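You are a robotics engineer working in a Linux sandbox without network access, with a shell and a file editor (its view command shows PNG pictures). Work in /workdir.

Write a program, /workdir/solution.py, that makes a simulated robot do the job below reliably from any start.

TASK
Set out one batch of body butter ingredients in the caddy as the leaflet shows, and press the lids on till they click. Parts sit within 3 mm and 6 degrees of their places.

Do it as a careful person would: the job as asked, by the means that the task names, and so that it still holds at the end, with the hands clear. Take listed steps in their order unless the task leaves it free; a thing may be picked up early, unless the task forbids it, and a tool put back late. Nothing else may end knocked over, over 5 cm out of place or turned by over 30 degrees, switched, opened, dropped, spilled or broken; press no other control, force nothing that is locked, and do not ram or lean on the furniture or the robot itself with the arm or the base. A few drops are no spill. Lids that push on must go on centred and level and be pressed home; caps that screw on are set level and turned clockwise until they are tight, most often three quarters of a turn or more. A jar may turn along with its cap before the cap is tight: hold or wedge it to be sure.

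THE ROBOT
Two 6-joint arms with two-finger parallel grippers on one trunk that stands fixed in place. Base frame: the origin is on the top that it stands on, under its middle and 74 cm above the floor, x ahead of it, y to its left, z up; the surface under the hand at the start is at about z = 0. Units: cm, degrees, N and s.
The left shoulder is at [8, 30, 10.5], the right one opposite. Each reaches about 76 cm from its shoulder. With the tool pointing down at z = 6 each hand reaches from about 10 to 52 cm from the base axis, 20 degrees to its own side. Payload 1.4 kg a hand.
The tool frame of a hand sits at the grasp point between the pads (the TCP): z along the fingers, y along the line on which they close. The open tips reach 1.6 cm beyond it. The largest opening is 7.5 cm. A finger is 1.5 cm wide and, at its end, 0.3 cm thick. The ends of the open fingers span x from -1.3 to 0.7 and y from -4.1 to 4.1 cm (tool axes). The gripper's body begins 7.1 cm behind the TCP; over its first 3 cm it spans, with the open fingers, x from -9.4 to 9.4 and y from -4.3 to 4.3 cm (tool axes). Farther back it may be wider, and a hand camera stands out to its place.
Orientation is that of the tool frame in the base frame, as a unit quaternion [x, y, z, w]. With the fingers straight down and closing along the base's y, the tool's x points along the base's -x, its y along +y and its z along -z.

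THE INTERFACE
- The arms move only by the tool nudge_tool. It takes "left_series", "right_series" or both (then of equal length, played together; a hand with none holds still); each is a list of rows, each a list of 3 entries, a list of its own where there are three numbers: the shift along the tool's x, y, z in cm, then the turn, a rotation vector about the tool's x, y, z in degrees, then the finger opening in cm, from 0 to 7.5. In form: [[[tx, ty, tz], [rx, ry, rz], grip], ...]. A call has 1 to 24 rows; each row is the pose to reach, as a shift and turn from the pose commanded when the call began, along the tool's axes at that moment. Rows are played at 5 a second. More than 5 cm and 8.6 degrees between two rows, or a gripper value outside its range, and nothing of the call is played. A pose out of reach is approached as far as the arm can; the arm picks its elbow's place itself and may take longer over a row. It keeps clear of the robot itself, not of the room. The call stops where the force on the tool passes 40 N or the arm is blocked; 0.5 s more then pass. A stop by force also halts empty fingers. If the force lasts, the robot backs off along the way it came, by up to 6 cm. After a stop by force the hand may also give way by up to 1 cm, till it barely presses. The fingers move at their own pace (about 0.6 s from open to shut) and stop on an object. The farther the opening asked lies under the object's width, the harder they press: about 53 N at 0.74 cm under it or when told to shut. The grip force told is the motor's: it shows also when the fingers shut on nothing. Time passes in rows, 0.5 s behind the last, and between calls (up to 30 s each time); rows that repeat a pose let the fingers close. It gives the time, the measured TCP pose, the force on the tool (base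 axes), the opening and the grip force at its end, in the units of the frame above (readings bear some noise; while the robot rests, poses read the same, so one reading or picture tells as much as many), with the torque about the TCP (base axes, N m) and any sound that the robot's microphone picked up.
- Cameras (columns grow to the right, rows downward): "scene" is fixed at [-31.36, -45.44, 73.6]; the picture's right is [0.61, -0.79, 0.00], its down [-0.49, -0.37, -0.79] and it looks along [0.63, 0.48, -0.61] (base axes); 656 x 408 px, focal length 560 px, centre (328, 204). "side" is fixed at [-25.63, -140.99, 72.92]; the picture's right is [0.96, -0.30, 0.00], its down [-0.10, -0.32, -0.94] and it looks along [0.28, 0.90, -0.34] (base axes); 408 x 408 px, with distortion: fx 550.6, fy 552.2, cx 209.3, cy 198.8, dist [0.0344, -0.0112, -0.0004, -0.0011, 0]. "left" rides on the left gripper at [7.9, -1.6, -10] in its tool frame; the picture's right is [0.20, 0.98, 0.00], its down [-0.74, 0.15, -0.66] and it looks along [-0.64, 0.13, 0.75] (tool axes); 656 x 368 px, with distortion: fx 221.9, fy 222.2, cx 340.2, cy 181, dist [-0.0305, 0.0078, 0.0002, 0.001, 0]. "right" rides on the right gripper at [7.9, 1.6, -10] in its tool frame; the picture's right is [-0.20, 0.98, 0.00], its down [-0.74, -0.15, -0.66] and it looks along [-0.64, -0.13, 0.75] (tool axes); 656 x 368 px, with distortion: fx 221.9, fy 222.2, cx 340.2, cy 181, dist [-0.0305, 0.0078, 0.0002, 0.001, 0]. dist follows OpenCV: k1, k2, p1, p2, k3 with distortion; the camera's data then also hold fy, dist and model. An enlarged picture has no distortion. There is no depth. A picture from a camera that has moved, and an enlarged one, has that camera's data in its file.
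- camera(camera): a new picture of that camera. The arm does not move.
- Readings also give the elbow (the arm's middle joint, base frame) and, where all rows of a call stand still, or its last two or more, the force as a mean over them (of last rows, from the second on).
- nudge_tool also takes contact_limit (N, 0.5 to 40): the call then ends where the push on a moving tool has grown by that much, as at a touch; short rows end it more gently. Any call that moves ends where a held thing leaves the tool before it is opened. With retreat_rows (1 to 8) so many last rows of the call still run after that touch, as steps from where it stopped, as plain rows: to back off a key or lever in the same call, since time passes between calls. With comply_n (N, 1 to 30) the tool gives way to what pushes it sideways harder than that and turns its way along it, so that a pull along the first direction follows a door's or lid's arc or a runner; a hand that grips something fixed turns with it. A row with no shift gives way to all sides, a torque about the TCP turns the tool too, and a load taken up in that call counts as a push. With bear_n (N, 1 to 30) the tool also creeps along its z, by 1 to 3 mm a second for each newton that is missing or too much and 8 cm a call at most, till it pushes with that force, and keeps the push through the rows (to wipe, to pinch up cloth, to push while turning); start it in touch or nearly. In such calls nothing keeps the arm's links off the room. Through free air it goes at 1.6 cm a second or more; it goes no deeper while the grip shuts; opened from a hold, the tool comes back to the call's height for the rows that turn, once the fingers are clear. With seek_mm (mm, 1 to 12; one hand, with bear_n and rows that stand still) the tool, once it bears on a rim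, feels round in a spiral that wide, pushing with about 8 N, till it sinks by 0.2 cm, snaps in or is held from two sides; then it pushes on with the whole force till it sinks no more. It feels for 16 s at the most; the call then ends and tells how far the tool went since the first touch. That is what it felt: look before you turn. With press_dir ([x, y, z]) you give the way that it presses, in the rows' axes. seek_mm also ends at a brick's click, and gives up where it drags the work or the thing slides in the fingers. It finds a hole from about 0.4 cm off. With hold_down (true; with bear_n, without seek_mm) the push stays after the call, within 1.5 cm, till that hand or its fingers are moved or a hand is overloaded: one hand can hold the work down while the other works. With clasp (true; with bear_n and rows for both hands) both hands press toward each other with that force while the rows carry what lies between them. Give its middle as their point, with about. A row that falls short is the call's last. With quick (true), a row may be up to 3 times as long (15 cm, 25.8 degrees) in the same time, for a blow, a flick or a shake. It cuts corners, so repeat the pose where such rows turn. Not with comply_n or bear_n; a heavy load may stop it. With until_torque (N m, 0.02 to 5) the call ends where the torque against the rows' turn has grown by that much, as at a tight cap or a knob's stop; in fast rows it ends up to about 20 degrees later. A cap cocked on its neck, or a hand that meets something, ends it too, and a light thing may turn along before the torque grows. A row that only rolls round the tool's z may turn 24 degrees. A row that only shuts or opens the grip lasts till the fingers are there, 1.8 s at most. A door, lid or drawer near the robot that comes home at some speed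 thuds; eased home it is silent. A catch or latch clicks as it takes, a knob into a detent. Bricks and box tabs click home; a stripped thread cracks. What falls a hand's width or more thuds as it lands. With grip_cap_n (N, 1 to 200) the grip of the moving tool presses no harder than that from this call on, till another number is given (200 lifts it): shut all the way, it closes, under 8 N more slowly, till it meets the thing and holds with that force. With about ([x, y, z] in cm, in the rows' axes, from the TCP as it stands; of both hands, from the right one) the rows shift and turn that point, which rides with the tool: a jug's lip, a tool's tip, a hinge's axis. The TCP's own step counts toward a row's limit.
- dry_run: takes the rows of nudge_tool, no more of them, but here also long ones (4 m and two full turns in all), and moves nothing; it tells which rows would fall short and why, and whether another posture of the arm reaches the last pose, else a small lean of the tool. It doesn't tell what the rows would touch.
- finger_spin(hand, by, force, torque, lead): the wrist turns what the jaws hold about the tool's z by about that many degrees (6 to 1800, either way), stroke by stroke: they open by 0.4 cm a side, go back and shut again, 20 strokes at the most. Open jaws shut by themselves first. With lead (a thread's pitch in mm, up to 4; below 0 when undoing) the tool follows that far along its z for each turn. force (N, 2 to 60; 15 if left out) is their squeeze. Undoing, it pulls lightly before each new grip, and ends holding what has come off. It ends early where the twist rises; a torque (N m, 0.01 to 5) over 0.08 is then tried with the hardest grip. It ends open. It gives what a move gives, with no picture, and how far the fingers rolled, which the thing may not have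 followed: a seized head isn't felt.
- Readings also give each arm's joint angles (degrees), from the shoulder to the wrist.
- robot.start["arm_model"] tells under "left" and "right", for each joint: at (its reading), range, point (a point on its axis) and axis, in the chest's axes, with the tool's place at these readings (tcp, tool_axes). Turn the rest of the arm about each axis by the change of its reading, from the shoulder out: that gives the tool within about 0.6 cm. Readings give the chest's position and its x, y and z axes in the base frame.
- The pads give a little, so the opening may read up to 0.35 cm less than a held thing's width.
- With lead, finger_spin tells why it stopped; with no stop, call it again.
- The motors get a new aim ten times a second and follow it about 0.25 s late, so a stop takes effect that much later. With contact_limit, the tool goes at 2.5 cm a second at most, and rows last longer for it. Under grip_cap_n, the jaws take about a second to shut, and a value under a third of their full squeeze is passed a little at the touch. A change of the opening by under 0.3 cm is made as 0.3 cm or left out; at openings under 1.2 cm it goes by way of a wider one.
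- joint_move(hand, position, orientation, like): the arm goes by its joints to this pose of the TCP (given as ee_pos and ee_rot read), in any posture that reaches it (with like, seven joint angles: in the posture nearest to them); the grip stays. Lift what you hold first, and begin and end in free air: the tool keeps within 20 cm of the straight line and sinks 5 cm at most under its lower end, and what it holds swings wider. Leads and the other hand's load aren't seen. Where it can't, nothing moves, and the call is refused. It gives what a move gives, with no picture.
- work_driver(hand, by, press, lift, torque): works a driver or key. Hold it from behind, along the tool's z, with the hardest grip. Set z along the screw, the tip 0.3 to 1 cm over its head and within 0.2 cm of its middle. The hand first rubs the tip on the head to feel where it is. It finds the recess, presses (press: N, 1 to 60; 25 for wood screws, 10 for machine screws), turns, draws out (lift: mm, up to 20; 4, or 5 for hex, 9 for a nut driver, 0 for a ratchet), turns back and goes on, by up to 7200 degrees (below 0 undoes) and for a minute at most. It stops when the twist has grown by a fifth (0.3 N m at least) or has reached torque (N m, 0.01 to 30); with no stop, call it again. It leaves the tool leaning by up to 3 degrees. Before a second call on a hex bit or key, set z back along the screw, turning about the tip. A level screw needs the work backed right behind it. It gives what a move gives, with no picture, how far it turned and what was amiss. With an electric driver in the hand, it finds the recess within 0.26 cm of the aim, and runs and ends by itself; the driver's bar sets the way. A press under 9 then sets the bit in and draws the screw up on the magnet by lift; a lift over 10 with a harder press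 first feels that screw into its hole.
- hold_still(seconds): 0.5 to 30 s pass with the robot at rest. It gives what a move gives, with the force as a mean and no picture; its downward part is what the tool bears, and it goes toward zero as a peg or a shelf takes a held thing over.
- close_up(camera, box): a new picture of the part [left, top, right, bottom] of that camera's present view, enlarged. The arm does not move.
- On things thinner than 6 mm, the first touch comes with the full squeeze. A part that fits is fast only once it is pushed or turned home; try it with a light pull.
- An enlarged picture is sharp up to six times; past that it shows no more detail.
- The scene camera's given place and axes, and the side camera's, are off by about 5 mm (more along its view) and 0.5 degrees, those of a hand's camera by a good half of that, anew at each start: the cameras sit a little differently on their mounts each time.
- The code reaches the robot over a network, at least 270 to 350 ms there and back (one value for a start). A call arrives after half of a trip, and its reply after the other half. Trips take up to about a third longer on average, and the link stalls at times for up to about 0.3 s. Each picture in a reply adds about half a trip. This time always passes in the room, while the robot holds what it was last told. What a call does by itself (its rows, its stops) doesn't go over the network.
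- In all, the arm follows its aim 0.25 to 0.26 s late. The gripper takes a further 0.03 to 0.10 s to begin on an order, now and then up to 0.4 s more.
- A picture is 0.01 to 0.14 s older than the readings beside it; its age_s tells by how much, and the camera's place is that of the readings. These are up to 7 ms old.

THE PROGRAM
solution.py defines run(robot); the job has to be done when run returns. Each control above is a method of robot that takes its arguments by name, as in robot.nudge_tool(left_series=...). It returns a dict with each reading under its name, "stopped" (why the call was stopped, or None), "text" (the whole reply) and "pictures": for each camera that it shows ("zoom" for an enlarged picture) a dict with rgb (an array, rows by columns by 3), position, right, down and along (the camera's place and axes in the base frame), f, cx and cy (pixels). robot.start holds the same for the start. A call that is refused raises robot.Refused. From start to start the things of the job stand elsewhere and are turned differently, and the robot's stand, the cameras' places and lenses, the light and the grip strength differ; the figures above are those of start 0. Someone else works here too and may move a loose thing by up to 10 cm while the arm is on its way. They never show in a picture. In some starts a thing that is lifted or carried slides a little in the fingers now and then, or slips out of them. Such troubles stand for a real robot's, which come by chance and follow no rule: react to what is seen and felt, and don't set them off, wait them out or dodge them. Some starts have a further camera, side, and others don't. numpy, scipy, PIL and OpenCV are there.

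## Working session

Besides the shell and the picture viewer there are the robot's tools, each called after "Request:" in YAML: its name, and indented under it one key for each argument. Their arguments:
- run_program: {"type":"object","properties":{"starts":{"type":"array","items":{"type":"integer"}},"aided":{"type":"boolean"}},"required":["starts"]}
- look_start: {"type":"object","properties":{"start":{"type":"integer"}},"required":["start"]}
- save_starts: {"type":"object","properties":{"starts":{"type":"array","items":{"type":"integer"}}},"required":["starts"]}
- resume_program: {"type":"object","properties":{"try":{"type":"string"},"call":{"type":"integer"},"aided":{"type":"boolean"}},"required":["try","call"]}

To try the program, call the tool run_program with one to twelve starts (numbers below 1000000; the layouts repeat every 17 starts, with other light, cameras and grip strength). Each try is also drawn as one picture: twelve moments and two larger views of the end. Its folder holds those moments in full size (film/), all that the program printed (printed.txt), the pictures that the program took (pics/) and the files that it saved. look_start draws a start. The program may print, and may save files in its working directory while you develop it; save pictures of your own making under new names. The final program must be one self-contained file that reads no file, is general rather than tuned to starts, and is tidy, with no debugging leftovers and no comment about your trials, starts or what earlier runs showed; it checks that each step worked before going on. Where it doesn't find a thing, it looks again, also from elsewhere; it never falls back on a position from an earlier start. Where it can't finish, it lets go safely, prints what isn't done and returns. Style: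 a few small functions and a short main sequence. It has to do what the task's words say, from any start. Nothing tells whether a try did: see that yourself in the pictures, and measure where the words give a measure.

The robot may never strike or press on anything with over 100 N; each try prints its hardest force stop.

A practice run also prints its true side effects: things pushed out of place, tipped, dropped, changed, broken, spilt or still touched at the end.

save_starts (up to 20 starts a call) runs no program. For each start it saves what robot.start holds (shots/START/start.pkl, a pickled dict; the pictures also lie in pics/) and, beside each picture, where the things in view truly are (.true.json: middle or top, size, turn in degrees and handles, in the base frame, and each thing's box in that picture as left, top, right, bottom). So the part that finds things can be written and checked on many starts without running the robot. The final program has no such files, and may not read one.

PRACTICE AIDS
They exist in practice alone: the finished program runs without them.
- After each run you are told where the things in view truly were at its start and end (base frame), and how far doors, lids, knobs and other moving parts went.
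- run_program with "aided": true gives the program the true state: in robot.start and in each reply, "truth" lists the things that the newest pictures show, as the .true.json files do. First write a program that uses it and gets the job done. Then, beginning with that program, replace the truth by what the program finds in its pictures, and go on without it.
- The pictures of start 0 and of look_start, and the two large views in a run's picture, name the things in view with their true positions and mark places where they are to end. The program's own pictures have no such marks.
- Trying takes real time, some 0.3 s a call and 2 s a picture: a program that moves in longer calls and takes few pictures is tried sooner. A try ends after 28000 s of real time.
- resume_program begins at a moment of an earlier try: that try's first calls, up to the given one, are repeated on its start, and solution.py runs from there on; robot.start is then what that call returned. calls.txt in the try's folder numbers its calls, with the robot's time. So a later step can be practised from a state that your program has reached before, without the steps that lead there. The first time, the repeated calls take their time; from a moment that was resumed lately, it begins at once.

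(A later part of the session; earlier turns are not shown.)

```bash
cd /workdir/dev; cat src/f_parts.py; cat src/e_room.py
```

```text
RANDOM = np.random.default_rng(0)
CHANCE = 0.15  # the share of an outline that meets edges where there is no such thing


@lru_cache
def curves(shape, count):
    """Radius, height, angle (a multiple of the grazing one, plus a rest) and face of the points of an outline."""
    s, one = np.linspace(-1, 1, count), np.ones(count)
    rings = [(r * one, z * one, *arc) for r, z, face in shape.rings for arc in ((s, 0 * s, 0 * s), (-s, np.pi * (1 + s), face * one))]
    walls = [(r * one, np.linspace(z0, z1, count), side * one, 0 * s, 0 * s) for r, z0, z1 in shape.walls for side in (-1, 1)]
    return np.array(rings + walls, np.float32).transpose(1, 0, 2)


def outlines(view, shape, middles, axes, count):
    """For many poses, the curves of the shape's outline as complex pixels, and which of the curves show."""
    r, z, grazing, rest, face = curves(shape, count)
    middles, axes = ((v @ view.T[:3, :3]).astype(np.float32) for v in (middles - view.T[:3, 3], axes))
    above = -(middles * axes).sum(1, keepdims=True)
    front = -middles - above * axes
    around = np.arccos(np.minimum(1, r[:, :1] / np.linalg.norm(front, axis=1)[:, None, None])) * grazing + rest
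    frames = np.array([middles, unit(front), np.cross(axes, unit(front)), axes]).transpose(2, 0, 1)[..., None, None]
    cos, sin = r * np.cos(around), r * np.sin(around)
    x, y, depth = (middle + cos * ahead + sin * aside + z * axis for middle, ahead, aside, axis in frames)
    return (x + 1j * y) * (view.f / np.maximum(depth, 1)) + complex(*view.centre), face[:, 0] * (above - z[:, 0]) >= 0


def agreement(view, shape, middles, axes, blur, count):
    """For many poses, the share of the outline that lies along edges; blur is what counts as near, in cm."""
    uv, shows = outlines(view, shape, middles, axes, count)
    along, uv = uv[..., 2:] - uv[..., :-2] + 1e-6, uv[..., 1:-1]
    distance, cos, sin = np.moveaxis(sample(view.edges, np.stack([uv.real, uv.imag], 3)), 3, 0)
    doubled, near = along / along.conj(), np.maximum(1, blur * view.scale(middles))[:, None, None]
    value = np.maximum(0, cos * doubled.real + sin * doubled.imag) ** 2 / (1 + (distance / near) ** 2)
    length = np.abs(along) * shows[..., None]
    rareness = 1 - (doubled.conj() * np.average(doubled, (1, 2), length, keepdims=True)).real  # straight lines count less
    return np.average(np.nan_to_num(value, nan=CHANCE), (1, 2), length * rareness)


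def evolve(views, shape, T, spread, blurs, size, count):
    """Searches round the pose T; spread is that of the shift and of the axis, in T's axes. Gives score and pose."""
    tries = np.vstack([np.zeros(5), RANDOM.normal(size=(4 * size, 5))])
    for blur in blurs:
        shifts, axes = tries[:, :3] * spread[:3], unit(np.c_[tries[:, 3:] * spread[3:], np.ones(len(tries))])
        scores = np.mean([agreement(view, shape, carry(T, shifts), axes @ T[:3, :3].T, blur, count) for view in views], 0)
        order = np.argsort(0.004 * (tries ** 2).sum(1) - scores)[:size // 4]
        a, b, c = tries[RANDOM.choice(order, (3, size))]
        tries = np.vstack([tries[order], a + 0.6 * (b - c) + 0.1 * blur * RANDOM.normal(size=a.shape)])
    return scores[order[0]], T @ standing(shifts[order[0]], axes[order[0]])


def locate(view, shape, T, spread, trust):
    """Score and pose of a thing in an enlarged view. A pose well away from T must score better by trust."""
    spreads = [np.minimum(spread, [0.1, 0.1, 0.1, 0.02, 0.02])] + 4 * [spread]
    near, *far = (evolve([view], shape, T, some, np.geomspace(0.3, 0.025, 22), 120, 14) for some in spreads)
    return max(near, *far, key=lambda found: found[0] + trust * (found is near))


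def colour_of(views, shape, T):
    """The colour of a vial's glass below and above its label, or of another part's top."""
    colours = []
    for view in views:
        front = RING[np.argsort(RING @ carry(np.linalg.inv(T), view.T[:3, 3]))[-4:]]
        points = [1.4 * front + z * UP for z in (-2.8, -2.3, 0.5)] if shape is VIAL else [r * RING + shape.height / 2 * UP for r in (0.5, 1.1)]
        colours.extend(view.colours(carry(T, np.vstack(points))))
    return np.ma.median(np.ma.masked_invalid(colours), 0).filled(0)


def kind_of(views, shape, T):
    """How oddly coloured the thing is for the likeliest kind of that shape, and that kind."""
    if shape is POT:
        return 0, "pot"
    seen = np.log(colour_of(views, shape, T) + 5)
    gaps = {kind: seen - np.log(np.add(colour, 5)) for kind, (its, colour, _) in KINDS.items() if its is shape}
    return min((np.hypot(np.std(gap) / 0.06, np.mean(gap) / 0.3), kind) for kind, gap in gaps.items())


def rests(room, shape, fallen):
    """Sets of middles and axes in which the shape can rest: upright or tipped over the board's edge, and lying.

    What has fallen may also be on the caddy, stand on its edge or lean on something.
    """
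    grid = GRID[::2, ::2]
    floor = room.floor(grid)
    reach = np.min([np.linalg.norm(grid - arm.chain.base[:2], axis=2) for arm in room.arms], 0)
    free = (reach < 62) & (grid[..., 0] > 0) & (fallen | (floor < CADDY_TOP)) & ~inside([(-shape.radius, 99, -21, 21)], grid, room.leaflet)
    slope = np.dstack(np.gradient(cv2.GaussianBlur(np.minimum(floor, BOARD_TOP), (0, 0), 1.3)))
    edge = free & (np.linalg.norm(slope, axis=2) > 0.025)
    places, level = np.dstack([grid, floor])[free], np.zeros((free.sum(), 3))
    tipped = np.c_[grid[edge], np.full(edge.sum(), 0.75)], unit(np.c_[-unit(slope[edge]), np.full(edge.sum(), shape.radius / 0.85)])
    yield np.vstack([places, tipped[0]]) + shape.height / 2 * UP, np.vstack([level + UP, tipped[1]])
    for tilt in np.radians([35, 90] if fallen else [90] if shape.height > shape.radius else []):
        middles = places + (shape.radius * np.sin(tilt) + shape.height / 2 * np.cos(tilt)) * UP
        yield np.vstack([middles] * len(RING)), np.vstack([level + heading * np.sin(tilt) + UP * np.cos(tilt) for heading in RING])


def likely_poses(views, shape, middles, axes):
    """Those of the given poses that agree best with the views, well apart."""
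    total, seen = np.zeros((2, len(middles)))
    for view in views:
        worth = view.worth(middles)
        which = np.nonzero(worth)[0]
        for some in (which[k:k + 4000] for k in range(0, len(which), 4000)):
            total[some] += worth[some] * agreement(view, shape, middles[some], axes[some], 0.4, 6)
        seen += worth
    scores = (total + CHANCE / 2) / (seen + 0.5)
    for _ in range(20):
        best = scores.argmax()
        if scores[best] > 0.22:
            yield standing(middles[best], axes[best])
        scores[np.linalg.norm(middles[:, :2] - middles[best, :2], axis=1) < 2.5] = 0


def candidates(room, views, shape, fallen):
    """What looks like a part of that shape in these views."""
    for T in (T for poses in rests(room, shape, fallen) for T in likely_poses(views, shape, *poses)):
        worth = np.array([view.worth(carry(T, 2.5 * np.vstack([np.eye(3), -np.eye(3)]))).mean() for view in views])
        near = [views[k] for k in np.argsort(-worth)[:6] if worth[k] > worth.max() / 3]
        score, T = evolve(near, shape, T, (0.4, 0.4, 0.3, 0.15, 0.15), np.geomspace(0.3, 0.1, 12), 80, 8)
        odd, kind = kind_of(near[:4], shape, T)
        yield Part(kind, T, score - 0.05 * max(0, odd - 1.5) - 0.15 / len(near) - 0.07 * fallen)


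def sift(room, found, least):
    """The seated parts and those of the found ones that are to be believed; faint ones only make up the stock."""
    known = [part.moved(room.caddy) for part in room.seated]
    for part in sorted(map(room.grounded, found), key=lambda part: 0.05 * len(room.failed_at(part)) - part.score):
        if part.score > (least if lacks(part.kind, known) else 0.35) and not any(part.enters(other) or other.enters(part) for other in known):
            known.append(part)
    return known


def find_parts(room, views):
    """The loose parts that these views show."""
    found = [part for shape in (POT, LID, DISC, VIAL) for part in candidates(room, views, shape, False)]
    clear = sift(room, found, 0.32)
    for shape in {KINDS[kind].shape for kind in KINDS if lacks(kind, clear)}:
        found.extend(candidates(room, views, shape, True))
    return sift(room, found, 0.235)[len(room.seated):]
def solid(T, height, radius=0.0, half=(0, 0), margin=0.0):
    """An upright cylinder or box on the pose T, grown all round by the margin."""
    return np.r_[np.linalg.inv(T)[:3].ravel(), height, radius, half, margin]


def clearance(solids, balls):
    """The least gap between any of the solids and any of the balls (x, y, z, radius)."""
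    frames, sizes = solids[:, :12].reshape(-1, 3, 4), solids[:, 12:, None]
    local = frames[:, :, :3] @ balls[:, :3].T + frames[:, :, 3:]
    side = np.linalg.norm(np.maximum(np.abs(local[:, :2]) - sizes[:, 2:4], 0), axis=1) - sizes[:, 1]
    up = np.maximum(-local[:, 2], local[:, 2] - sizes[:, 0])
    return (np.hypot(np.maximum(side, 0), np.maximum(up, 0)) - sizes[:, 4] - balls[:, 3]).min()


def carry_balls(T, balls):
    return np.c_[carry(T, balls[:, :3]), balls[:, 3]]


def hand_balls(arm, opening):
    """Balls that cover the hand with a margin, in the tool's axes."""
    balls = [(*(a + share * (b - a)), 0.2 + 0.3 * share) for finger in hand_pieces(opening)[:2] for a, b in zip(*finger)
             for share in (0, 0.1, 0.2, 0.35, 0.5, 0.75, 1)]
    balls += [(x, y, -7.4, 1.9) for x in (-8, -4.4, -0.8) for y in (-3.2, 0, 3.2)]
    balls += [(-4.4, 0, z, 3.8) for z in (-11, -14, -17)]
    lens = arm.camera[:3, 3]
    return np.array(balls + [(2, lens[1] / 3, -10.5, 1.7), (5, lens[1] * 2 / 3, -11, 1.7), (*(lens + [0.3, 0, -0.8]), 2.3)])


def guard_balls(arm, opening):
    """The hand as coarsely as the robot takes it when it keeps clear of itself."""
    h, y = opening / 2, arm.camera[1, 3]
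    half = np.array([(0.1, h + 1.3, 1.1, 1), (0.3, h + 1.4, -2.6, 1.2), (-3.9, h + 2.2, -1.9, 0.7), (-0.5, 5, -6, 2.3), (-7.2, 4.2, -7, 3.2)])
    return np.vstack([half, half * [1, -1, 1, 1], (8.8, 1.25 * y, -11.2, 1.9), (5.3, y / 2, -11.6, 1.6), (-6.4, 0, -13, 3.9)])


def wrist_balls(arm, q, tool):
    """Balls that cover the wrist's motors."""
    wrist = pose(carry(tool, arm.chain.cross), turn(q[0] * UP) @ turn([0, q[1:4].sum() - np.pi, 0]))
    return carry_balls(wrist, np.array([(6.5, 0, 0.3, 4.5), (5, 0, 5, 4.0), (0, 0, 7.4, 5.0)]))


def shoulder_pose(arm, q):
    return pose(arm.chain.base, turn(q[0] * UP)) @ pose([arm.chain.links[0], 0, 0], turn([0, q[1], 0]))


def arm_solids(arm, q):
    """An arm's foot, shoulder and upper arm, with the margin that the robot keeps."""
    shoulder = shoulder_pose(arm, q)
    return [solid(pose([*arm.chain.base[:2], 4.4]), 0, 0, (1.3, 8), 2.6), solid(shoulder @ pose([-0.6, 0, 0.6]), 0, margin=5.15),
            solid(shoulder @ pose([0.6, 0, 2]), 24, 0, (0.65, 1.4), 2.1)]


TRUNK = [solid(pose(), 3.2, margin=4.7), solid(pose(), 8.4, margin=3), solid(pose([0, 0, 8], turn([0, -0.33, 0])), 60, margin=2)]

# Heights count from a part's middle. hold: where the pads take it. Its edges show as rings (radius, height,
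# and the way that the hiding end face looks: 1 up, -1 down, 0 for glass) and as walls (radius, from, to).
Shape = namedtuple("Shape", "radius height hold squeeze lean rings walls")
POT = Shape(2.3, 3.8, 1.0, 20, 60, ((2.3, 1.9, 0), (2.06, 1.9, 0), (2.3, -1.53, 0), (2.3, -1.78, -1)), ((2.3, -1.8, 1.9),))
DISC = Shape(1.8, 1.5, 0.75, 5, 30, ((1.79, 0.65, 1), (1.79, -0.65, -1)), ((1.79, -0.65, 0.65),))
LID = Shape(2.6, 1.3, 0.5, 30, 40, ((2.6, 0.65, 1), (2.6, -0.57, -1)), ((2.6, -0.6, 0.65),))
VIAL = Shape(1.45, 7.0, 0.3, 20, 60, ((1.0, 3.5, 1), (1.07, 1.7, -1), (1.45, -3.35, -1)), ((1.08, 1.7, 3.5), (1.45, -3.4, 0.5)))
Kind = namedtuple("Kind", "shape colour stock")
KINDS = {"pot": Kind(POT, None, 3), "lid": Kind(LID, (158, 163, 170), 3),
         "beeswax": Kind(DISC, (200, 141, 66), 1), "shea butter": Kind(DISC, (229, 215, 88), 2),
         "coconut oil": Kind(DISC, (228, 232, 229), 2), "cocoa butter": Kind(DISC, (102, 74, 58), 2),
         "lavender": Kind(VIAL, (42, 53, 92), 1), "tea tree": Kind(VIAL, (38, 67, 46), 1), "clove": Kind(VIAL, (51, 48, 38), 1)}


def lacks(kind, parts):
    return sum(part.kind == kind for part in parts) < KINDS[kind].stock


class Part:
    """A round thing. Its pose T has the origin in its middle and z along its axis."""

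    def __init__(self, kind, T, score=1.0):
        self.kind, self.shape, self.T, self.score = kind, KINDS[kind].shape, T, score

    @property
    def middle(self):
        return self.T[:3, 3]

    def rims(self):
        return carry(self.T, np.vstack([self.shape.radius * RING + end * self.shape.height * UP for end in (-0.5, 0.5)]))

    def moved(self, T):
        return Part(self.kind, T @ self.T, self.score)

    def solid(self):
        return solid(self.T @ pose(-self.shape.height / 2 * UP), self.shape.height, self.shape.radius + 0.2)

    def balls(self):
        reach = max(0, self.shape.height / 2 - 0.7)
        return np.array([(0, 0, z, self.shape.radius + 0.3) for z in (-reach, 0, reach)])

    def enters(self, other):
        """Whether its core reaches into the other part."""
        core = np.vstack([self.balls()[:, :3] + 0.6 * self.shape.radius * way for way in (0 * UP, *RING)])
        return distance(self.T, other.T) < 2.2 or clearance(other.solid()[None], np.pad(carry(self.T, core), [(0, 0), (0, 1)])) <= 0


class Room:
    """What is known of the bench. Seated parts have their poses in the caddy's axes."""

    def __init__(self, arms, caddy, board, leaflet):
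        self.arms, self.caddy, self.board, self.leaflet = arms, caddy, board, leaflet
        self.loose, self.seated, self.clicked, self.failures, self.unsure = [], [], [], [], None

    def other(self, arm):
        return self.arms[arm is self.arms[0]]

    def note_clicks(self, part):
        """Puts the clicks heard since the last call down to this part."""
        for arm in self.arms:
            if arm.clicks and part.shape is LID:
                self.clicked.append(part)
            arm.clicks = 0

    def failed_at(self, part):
        """The plans that have gone wrong with a part at this place."""
        return [plan for plan in self.failures if distance(plan.part.T, part.T) < 2]

    def floor(self, xy):
        """The height of what things stand on there."""
        return np.where(inside([CADDY], xy, self.caddy), CADDY_TOP, BOARD_TOP * inside([BOARD], xy, self.board))

    def under(self, goal):
        """What is seated at the goal's well already, from the bottom up."""
        return [part for part in self.seated if np.linalg.norm(part.middle[:2] - goal.middle[:2]) < 1]

    def grounded(self, part):
        """The part, raised as far as it seems to be sunk into the top under it."""
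        rims = part.rims()
        floor = np.minimum(BOARD_TOP, self.floor(rims[:, :2] + 0.6 * unit(part.middle[:2] - rims[:, :2])))
        return part.moved(pose(max(0, (floor - rims[:, 2]).max()) * UP))

    def settled(self, part):
        """The part as it comes to rest when it is let go."""
        return part if part.T[2, 2] < 0.7 else self.grounded(Part(part.kind, pose(part.middle * [1, 1, 0])))

    def tops(self):
        return np.array([solid(pose(-5 * UP), 5, 200), solid(self.board, BOARD_TOP, 0, BOARD[1::2]),
                         solid(self.caddy @ pose(-2.5 * UP), 2.5, 0, CADDY[1::2])])

    def things(self, but=()):
        """The leaflet and the parts, as solids."""
        parts = [part for part in self.loose if part not in but] + [part.moved(self.caddy) for part in self.seated if part not in but]
        leaflet = solid(self.leaflet @ pose(R=turn([0, 0.6, 0])) @ pose([3.5, 0, 0]), 33, 0, (3, 22))
        return np.array([leaflet] + [part.solid() for part in parts])


class Space:
    """The room that one hand has, with the fingers so wide and some parts left out, while the other arm is parked."""

    def __init__(self, room, arm, opening, but=(), load=None):
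        other = room.other(arm)
        parked = mirrored(other, PARKED)
        self.arm, self.balls, self.guard = arm, hand_balls(arm, opening), guard_balls(arm, opening)
        if load:
            self.balls = np.vstack([self.balls, carry_balls(load.T, load.balls())])
        self.tops, self.things = room.tops(), room.things(but)
        elbow = solid(shoulder_pose(other, parked) @ pose(other.chain.links[1] * UP), 0, margin=7.5)
        self.body = np.array([*TRUNK, *arm_solids(other, parked), elbow, solid(other.forward(parked) @ pose([-2, 0, -28]), 30, 11)])

    def own_gap(self, q):
        """How far the hand is from the rest of the robot."""
        tool = self.arm.chain.forward(q)
        hand = carry_balls(tool, self.guard)
        return min(clearance(np.array(arm_solids(self.arm, q)), hand), clearance(self.body, np.vstack([hand, wrist_balls(self.arm, q, tool)])))

    def gaps(self, way):
        """How far the hand keeps from the robot, and from the things, at all these joint angles."""
        hands = [np.vstack([carry_balls(T, self.balls), wrist_balls(self.arm, q, T)]) for q in way for T in [self.arm.forward(q)]]
        return min(map(self.own_gap, way)), clearance(self.things, np.vstack(hands))

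    def headroom(self, tool):
        """How far the hand is from the bench, the board and the caddy."""
        return clearance(self.tops, carry_balls(tool, self.balls))

    def lowest(self, q):
        return (carry(self.arm.forward(q), self.balls[:, :3])[:, 2] - self.balls[:, 3]).min()
```

```bash
cd /workdir/dev; cat src/h_survey.py; cat src/i_skills.py; cat src/j_main.py
```

```text
# Joint angles of the left arm from which it sees the bench; the right arm's are mirrored.
LOOKOUTS = np.radians([(10, 15, 78, 82, 90, 0), (40, -20, 113, 78, 90, 0), (0, -20, 113, 78, 90, 0), (-35, 18, 74, 82, 90, 0),
                       (-50, -20, 113, 78, 90, 0), (-55, -15, 108, 82, 95, 80), (-60, -20, 113, 80, 85, -90), (15, -15, 108, 82, 85, -80)])
PARKED = np.radians([45, -10, 103, 80, 90, 0])


def mirrored(arm, q):
    return q if arm.side == "left" else q * [-1, 1, 1, 1, -1, -1] + [0, 0, 0, 0, np.pi, 0]


def pictures_all_round(arm, scatter):
    shots, arm.grip = [], OPEN
    for q in LOOKOUTS:
        arm.follow([mirrored(arm, q) + scatter * RANDOM.uniform(-1, 1, 6) * [1, 0, 0, 0, 1, 3]])
        shots.append(arm.snap())
    arm.follow([mirrored(arm, PARKED)])
    return shots


def first_survey(arms):
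    """Calibrates both arms against the caddy; gives the room as they see it, or None if the caddy does not show."""
    sightings, caddy = [], None
    for scatter in (0, 0.06, 0.12):
        shots = {arm: pictures_all_round(arm, scatter) for arm in arms}
        for arm in arms:
            balance_colours(arm, [shot[0] for shot in shots[arm]])
            calibrate_camera(arm, [shot[0] for shot in shots[arm]])
            for shot in shots[arm][3:] + shots[arm][:3]:
                view = arm.view(*shot)
                if (found := find_caddy(view, caddy)) is not None:
                    caddy = found
                    sightings.append((arm, shot[1], np.linalg.inv(view.T) @ found))
        if all(any(sighting[0] is arm for sighting in sightings) for arm in arms):
            break
    if caddy is None:
        return None
    caddy = calibrate_arms(arms, sightings, caddy)
    views = [arm.view(*shot) for arm in arms for shot in shots[arm]]
    room = Room(arms, caddy, *find_board_and_leaflet(views))
    room.loose = find_parts(room, views)
    return room


def survey_again(room):
    """Looks for the caddy and the loose parts anew, from somewhat different places."""
    views = [arm.view(*shot) for arm in room.arms for shot in pictures_all_round(arm, 0.06)]
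    caddies = [caddy for view in views for caddy in [find_caddy(view, room.caddy)] if caddy is not None]
    if caddies:
        room.caddy = levelled(np.median(caddies, 0))
    room.loose = find_parts(room, views)
def travel(room, arm, q):
    """Goes up and across till the hand is high over its pose at q."""
    space = Space(room, arm, max(arm.grip, arm.opening), load=arm.load)
    check(arm.follow(way_over(space, q)[1]), "the arm was stopped on its way")


def parked(arm):
    return np.abs(arm.q - mirrored(arm, PARKED)).max() < 0.05


def park(room, arm):
    if not parked(arm):
        travel(room, arm, mirrored(arm, PARKED))


def go_to_look(room, arm, tool):
    """Goes to where the hand points at the tool pose from a safe height."""
    check(tool is not None, "there is no room for the hand")
    park(room, room.other(arm))
    travel(room, arm, arm.inverse(tool @ pose([0, 0, -8])))


def approach(room, arm, tool, height):
    """Comes down from above till the hand is so high over the tool pose."""
    check(tool is not None, "there is no room for the hand")
    travel(room, arm, arm.inverse(above(tool, height)))
    check(lower(arm, above(tool, height), 2) < 1, "something is in the way")


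def lower(arm, tool, pace=0.5, force=10):
    """Goes gently to the tool pose, once more if friction feels like a touch; gives by how much it fell short."""
    if not arm.line(tool, pace, contact_limit=force) and distance(arm.tool, tool) > 0.4:
        arm.line(tool, pace, contact_limit=force)
    return distance(arm.tool, tool)


def rise(arm):
    """Goes straight up, once more where the joints were wound up by a push."""
    tool = above(arm.tool, RISE)
    return arm.line(tool) or arm.line(tool)


def let_go(arm, shape):
    arm.fingers(2 * shape.radius + 1.0)
    arm.load = None
    check(rise(arm), "the hand was stopped as it rose")


def sight(arm, part, spread, trust=0.0, sunk=False):
    """The part as an enlarged view shows it near where it is expected. The foot of a sunk one does not count."""
    view = arm.look(part.middle, np.hypot(part.shape.radius, part.shape.height / 2) + 0.5 + 1.5 * spread[0])
    score, T = locate(view, part.shape._replace(rings=part.shape.rings[:-1]) if sunk else part.shape, part.T, spread, trust)
    odd, kind = kind_of([view], part.shape, T)
    return Part(kind if odd < 2.2 else part.kind, T, score)


def holds(arm):
    return abs(arm.opening + 0.1 - 2 * arm.load.shape.radius) < 0.4


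def see_load(arm):
    """Measures how the load sits between the pads, where it can only slide and swing."""
    check(holds(arm), f"the {arm.load.kind} is not in the hand")
    axis = arm.load.T[:3, 2]
    between = pose(arm.load.middle * [1, 0, 1], turn([0, np.arctan2(axis[0], axis[2]), 0]))
    seen = sight(arm, Part(arm.load.kind, arm.tool @ between), (0.4, 0.06, 0.4, 0.15, 0.02), trust=0.05)
    check(seen.score > 0.25, f"the {arm.load.kind} sits oddly in the hand")
    arm.load.T = np.linalg.inv(arm.tool) @ seen.T


def see_caddy(room, arm):
    """The caddy's pose as the hand's camera shows it now."""
    view = arm.look()
    for part in [part.moved(room.caddy) for part in room.seated] + ([arm.load.moved(arm.tool)] if arm.load else []):
        view.hide(part.rims())
    guesses = [room.caddy] + [room.caddy @ pose(0.8 * way) for way in RING[::3]]
    near, *others = (fit(view, caddy_outline, guess, (0.5, 0.015), (0.8, 0.5, 0.3, 0.15, 0.1)) for guess in guesses)
    caddy, share, seen = max(near, *others, key=lambda found: found[1] + 0.05 * (found is near))
    if share < 0.65:
        caddy = find_caddy(view, room.caddy)
    check(caddy is not None and seen > 0.08, "the caddy is not where it was")
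    room.caddy = levelled(caddy)
    return caddy


def see_seated(room, arm, part, spread):
    """The part as it is seen in the caddy, in the caddy's axes."""
    caddy = see_caddy(room, arm)
    seen = sight(arm, part.moved(caddy), spread, trust=0.1 * (part.shape is not POT), sunk=True)
    check(seen.score > 0.25, f"the {part.kind} is not in its place")
    return Part(part.kind, np.linalg.inv(caddy) @ seen.T, seen.score)


def inspect(room, arm, part, held):
    """Measures a loose part from near by; gives the tool pose that takes it, or None if there is none after all."""
    tool = take_stance(room, arm, held, part).tool
    arm.grip = 2 * part.shape.radius + 1.6
    go_to_look(room, arm, tool)
    seen = sight(arm, part, (0.6, 0.6, 0.4, 0.2, 0.2))
    check(seen.score > 0.35 and seen.kind == part.kind, f"the {part.kind} is not where it was")
    part.T = room.grounded(seen).T
    return take_stance(room, arm, held, part, tool).tool


def pick(room, arm, part, tool):
    height = 2.5 + 2 * (part.shape is VIAL) * part.T[2, 2]
    approach(room, arm, tool, height)
    seen = sight(arm, part, (0.4, 0.4, 0.4, 0.1, 0.1))
    check(seen.score > 0.35, f"the {part.kind} is not where it was")
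    tool = pose(seen.middle - part.middle) @ tool
    arm.settle(above(tool, height), 0.15)
    check(lower(arm, tool) < 0.6, f"the fingers do not get round the {part.kind}")
    arm.fingers(0, grip_cap_n=part.shape.squeeze)
    arm.load = Part(part.kind, np.linalg.inv(arm.tool) @ seen.T)
    room.loose.remove(part)
    check(holds(arm) and rise(arm), f"the {part.kind} did not come along")
    see_load(arm)


def set_aside(room, arm, spots):
    """Puts the load down on the first of the spots that the hand can get at."""
    stances = ((spot, spot_stance(room, arm, arm.load.T, spot).tool) for spot in spots)
    spot, tool = next(((spot, tool) for spot, tool in stances if tool is not None), (None, None))
    approach(room, arm, tool, 1.5)
    lower(arm, above(tool, -0.6), force=6)
    let_go(arm, spot.shape)
    room.loose.append(room.settled(spot))


def align(room, arm, goal):
    """Brings the load level and just over its way in, by sight; gives the tool pose that has it seated."""
    for _ in range(4):
        seat = see_caddy(room, arm) @ goal.T
        see_load(arm)
        load = np.linalg.inv(seat) @ arm.tool @ arm.load.T
        tool = seat @ np.linalg.inv(standing(load[:3, 3], load[:3, 2])) @ np.linalg.inv(seat) @ arm.tool
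        arm.settle(pose((mouth(goal) + 0.5) * seat[:3, 2]) @ tool, 0.06)
        if np.hypot(*load[:2, 3]) < 0.25 and angle(load[:3, 2], UP) < 4:
            return tool
    raise Trouble(f"the {goal.kind} does not come over its place")


def insert(room, arm, goal):
    """Lowers the load into its place; False where it catches on the rim."""
    tool = align(room, arm, goal)
    tips = carry(tool, hand_pieces(arm.opening)[:2, 0].reshape(-1, 3))[:, 2].min()
    short = max(drop(goal), room.caddy[2, 3] + RIM - tips) if goal.shape is DISC else 0
    arm.line(pose((short or -0.2) * UP) @ tool, 0.3, contact_limit=10)
    return arm.tool[2, 3] - tool[2, 3] < short + 0.35


def seat(room, arm, goal, held):
    """Carries the load, which was meant to be held so, to the goal and leaves it there."""
    tool, room.unsure = seat_stance(room, arm, held, goal).tool, goal
    for _ in range(5):
        tool = seat_stance(room, arm, arm.load.T, goal, like=tool).tool
        go_to_look(room, arm, tool)
        if goal.shape in (DISC, LID):
            pot = room.under(goal)[0]
            seen = see_seated(room, arm, pot, (0.15, 0.15, 0.08, 0.01, 0.01))
            goal.middle[:2] += (seen.middle - goal.middle)[:2] * (1 if goal.shape is LID else 0.5)
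        else:
            see_caddy(room, arm)
        see_load(arm)
        approach(room, arm, seat_stance(room, arm, arm.load.T, goal, like=tool).tool, mouth(goal) - drop(goal) + 1.0)
        if insert(room, arm, goal):
            return let_go(arm, goal.shape)
        check(rise(arm), "the hand was stopped as it rose")
    raise Trouble(f"the {goal.kind} does not go in")


def press(room, goal):
    """Pushes on the part's middle with the shut fingers: hard on a lid, on a disc only till it lies flat. Gives the arm."""
    arm, tool = press_stance(room, goal)
    arm.grip, planned = 0, room.caddy
    park(room, room.other(arm))
    approach(room, arm, tool, 3)
    tool = see_caddy(room, arm) @ np.linalg.inv(planned) @ tool
    arm.settle(above(tool, 3), 0.15)
    lower(arm, above(tool, 0.4), force=6)
    if goal.shape is LID:
        arm.bear(30)
    else:
        rise(arm)
    arm.fingers(OPEN)
    return arm


def finish(room, arm, goal):
    """Makes sure that the part sits right and a lid has clicked. One that pressing does not help is loose again."""
    room.unsure, room.seated = goal, [part for part in room.seated if part is not goal]
    for presses in range(4):
        room.note_clicks(goal)
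        seen = see_seated(room, arm, goal, (0.3, 0.3, 0.3, 0.12, 0.12))
        right = seen.score > (0.5 if goal.shape is LID else 0.33) and distance(seen.T, goal.T) < 0.55 and angle(seen.T[:3, 2], UP) < 6
        if right and (goal.shape is not LID or goal in room.clicked):
            room.unsure = None
            return room.seated.append(goal)
        stays = goal.shape is DISC or goal in room.clicked
        if presses == 3 or not (right or stays):
            break
        arm = press(room, goal)
    check(not stays, f"the {goal.kind} does not lie flat")
    room.loose.append(seen.moved(room.caddy))


def revisit(room, goal):
    """Goes to a place in the caddy and makes sure of the part there."""
    arm, tool = press_stance(room, goal)
    arm.grip = OPEN
    go_to_look(room, arm, tool)
    finish(room, arm, goal)
def leaflet_steps():
    """The leaflet's steps in their order, each with the parts that it seats, in the caddy's axes."""
    def at(kind, u, v, z):
        return Part(kind, pose([u, v, z]))

    wells = (-8.2, 0, 8.2)
    discs = [("beeswax", -8.2, 0), ("shea butter", 0, 0), ("shea butter", 0, 1), ("coconut oil", 8.2, 0), ("coconut oil", 8.2, 1)]
    return [[at("pot", u, 3.6, 0.6) for u in wells], *([at(kind, u, 3.6, layer * DISC.height - 0.1)] for kind, u, layer in discs),
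            [at("lid", u, 3.6, 2.3) for u in wells], [at("lavender", -9.5, -4.2, 2.2), at("tea tree", 9.5, -4.2, 2.2)]]


def move_one(room, goals):
    """Brings a part to one of the goals, or to a spot from which it can get there."""
    plan = next_plan(room, goals)
    check(plan.arm, f"no {goals[0].kind} is in reach")
    room.failures.append(plan)
    if (tool := inspect(room, plan.arm, plan.part, plan.held)) is None:
        return
    pick(room, plan.arm, plan.part, tool)
    if plan.goal:
        seat(room, plan.arm, plan.goal, plan.held)
        finish(room, plan.arm, plan.goal)
    else:
        set_aside(room, plan.arm, chain([plan.spot], free_spots(room, plan.spot)))
    room.failures.pop()


def clear_hands(room):
    """Puts down what the hands still hold and parks them."""
    for arm in (arm for arm in room.arms if not parked(arm)):
        with suppress(Trouble):
            if arm.load and holds(arm):
                set_aside(room, arm, free_spots(room, arm.load.moved(arm.tool)))
        with suppress(Trouble):
            if arm.load:
                let_go(arm, arm.load.shape)
            else:
                rise(arm)
        with suppress(Trouble):
            park(room, arm)


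@contextmanager
def recovering(room):
    """After a mishap frees the hands and looks anew, also whether a part that went missing lies in its place."""
    try:
        yield
    except Trouble as trouble:
        print(f"Looking again, as {trouble}.")
        clear_hands(room)
        survey_again(room)
        if room.unsure and lacks(room.unsure.kind, room.loose + room.seated):
            with suppress(Trouble):
                revisit(room, room.unsure)


def set_out(room, steps, moves):
    """Works through the steps in their order, in so many moves at most."""
    for _ in range(moves):
        goals = next(filter(None, ([goal for goal in step if goal not in room.seated] for step in steps)), None)
        if not goals:
            return
        with recovering(room):
            move_one(room, goals)


def review(room):
    """Makes sure once more of the lids and vials, which later work may have brushed."""
    for goal in [part for part in reversed(room.seated) if part.shape in (LID, VIAL)]:
        with recovering(room):
            revisit(room, goal)


def run(robot):
    steps, room = leaflet_steps(), first_survey([Arm(robot, "left"), Arm(robot, "right")])
    if room is None:
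        return print("Nothing is done: the caddy was not found.")
    set_out(room, steps, 28)
    review(room)
    set_out(room, steps, 6)
    clear_hands(room)
    for arm in room.arms:
        arm.follow([READY])
    left = [goal.kind for step in steps for goal in step if goal not in room.seated]
    print("Not in the caddy: " + ", ".join(left) if left else "The batch is set out and the lids have clicked.")
```

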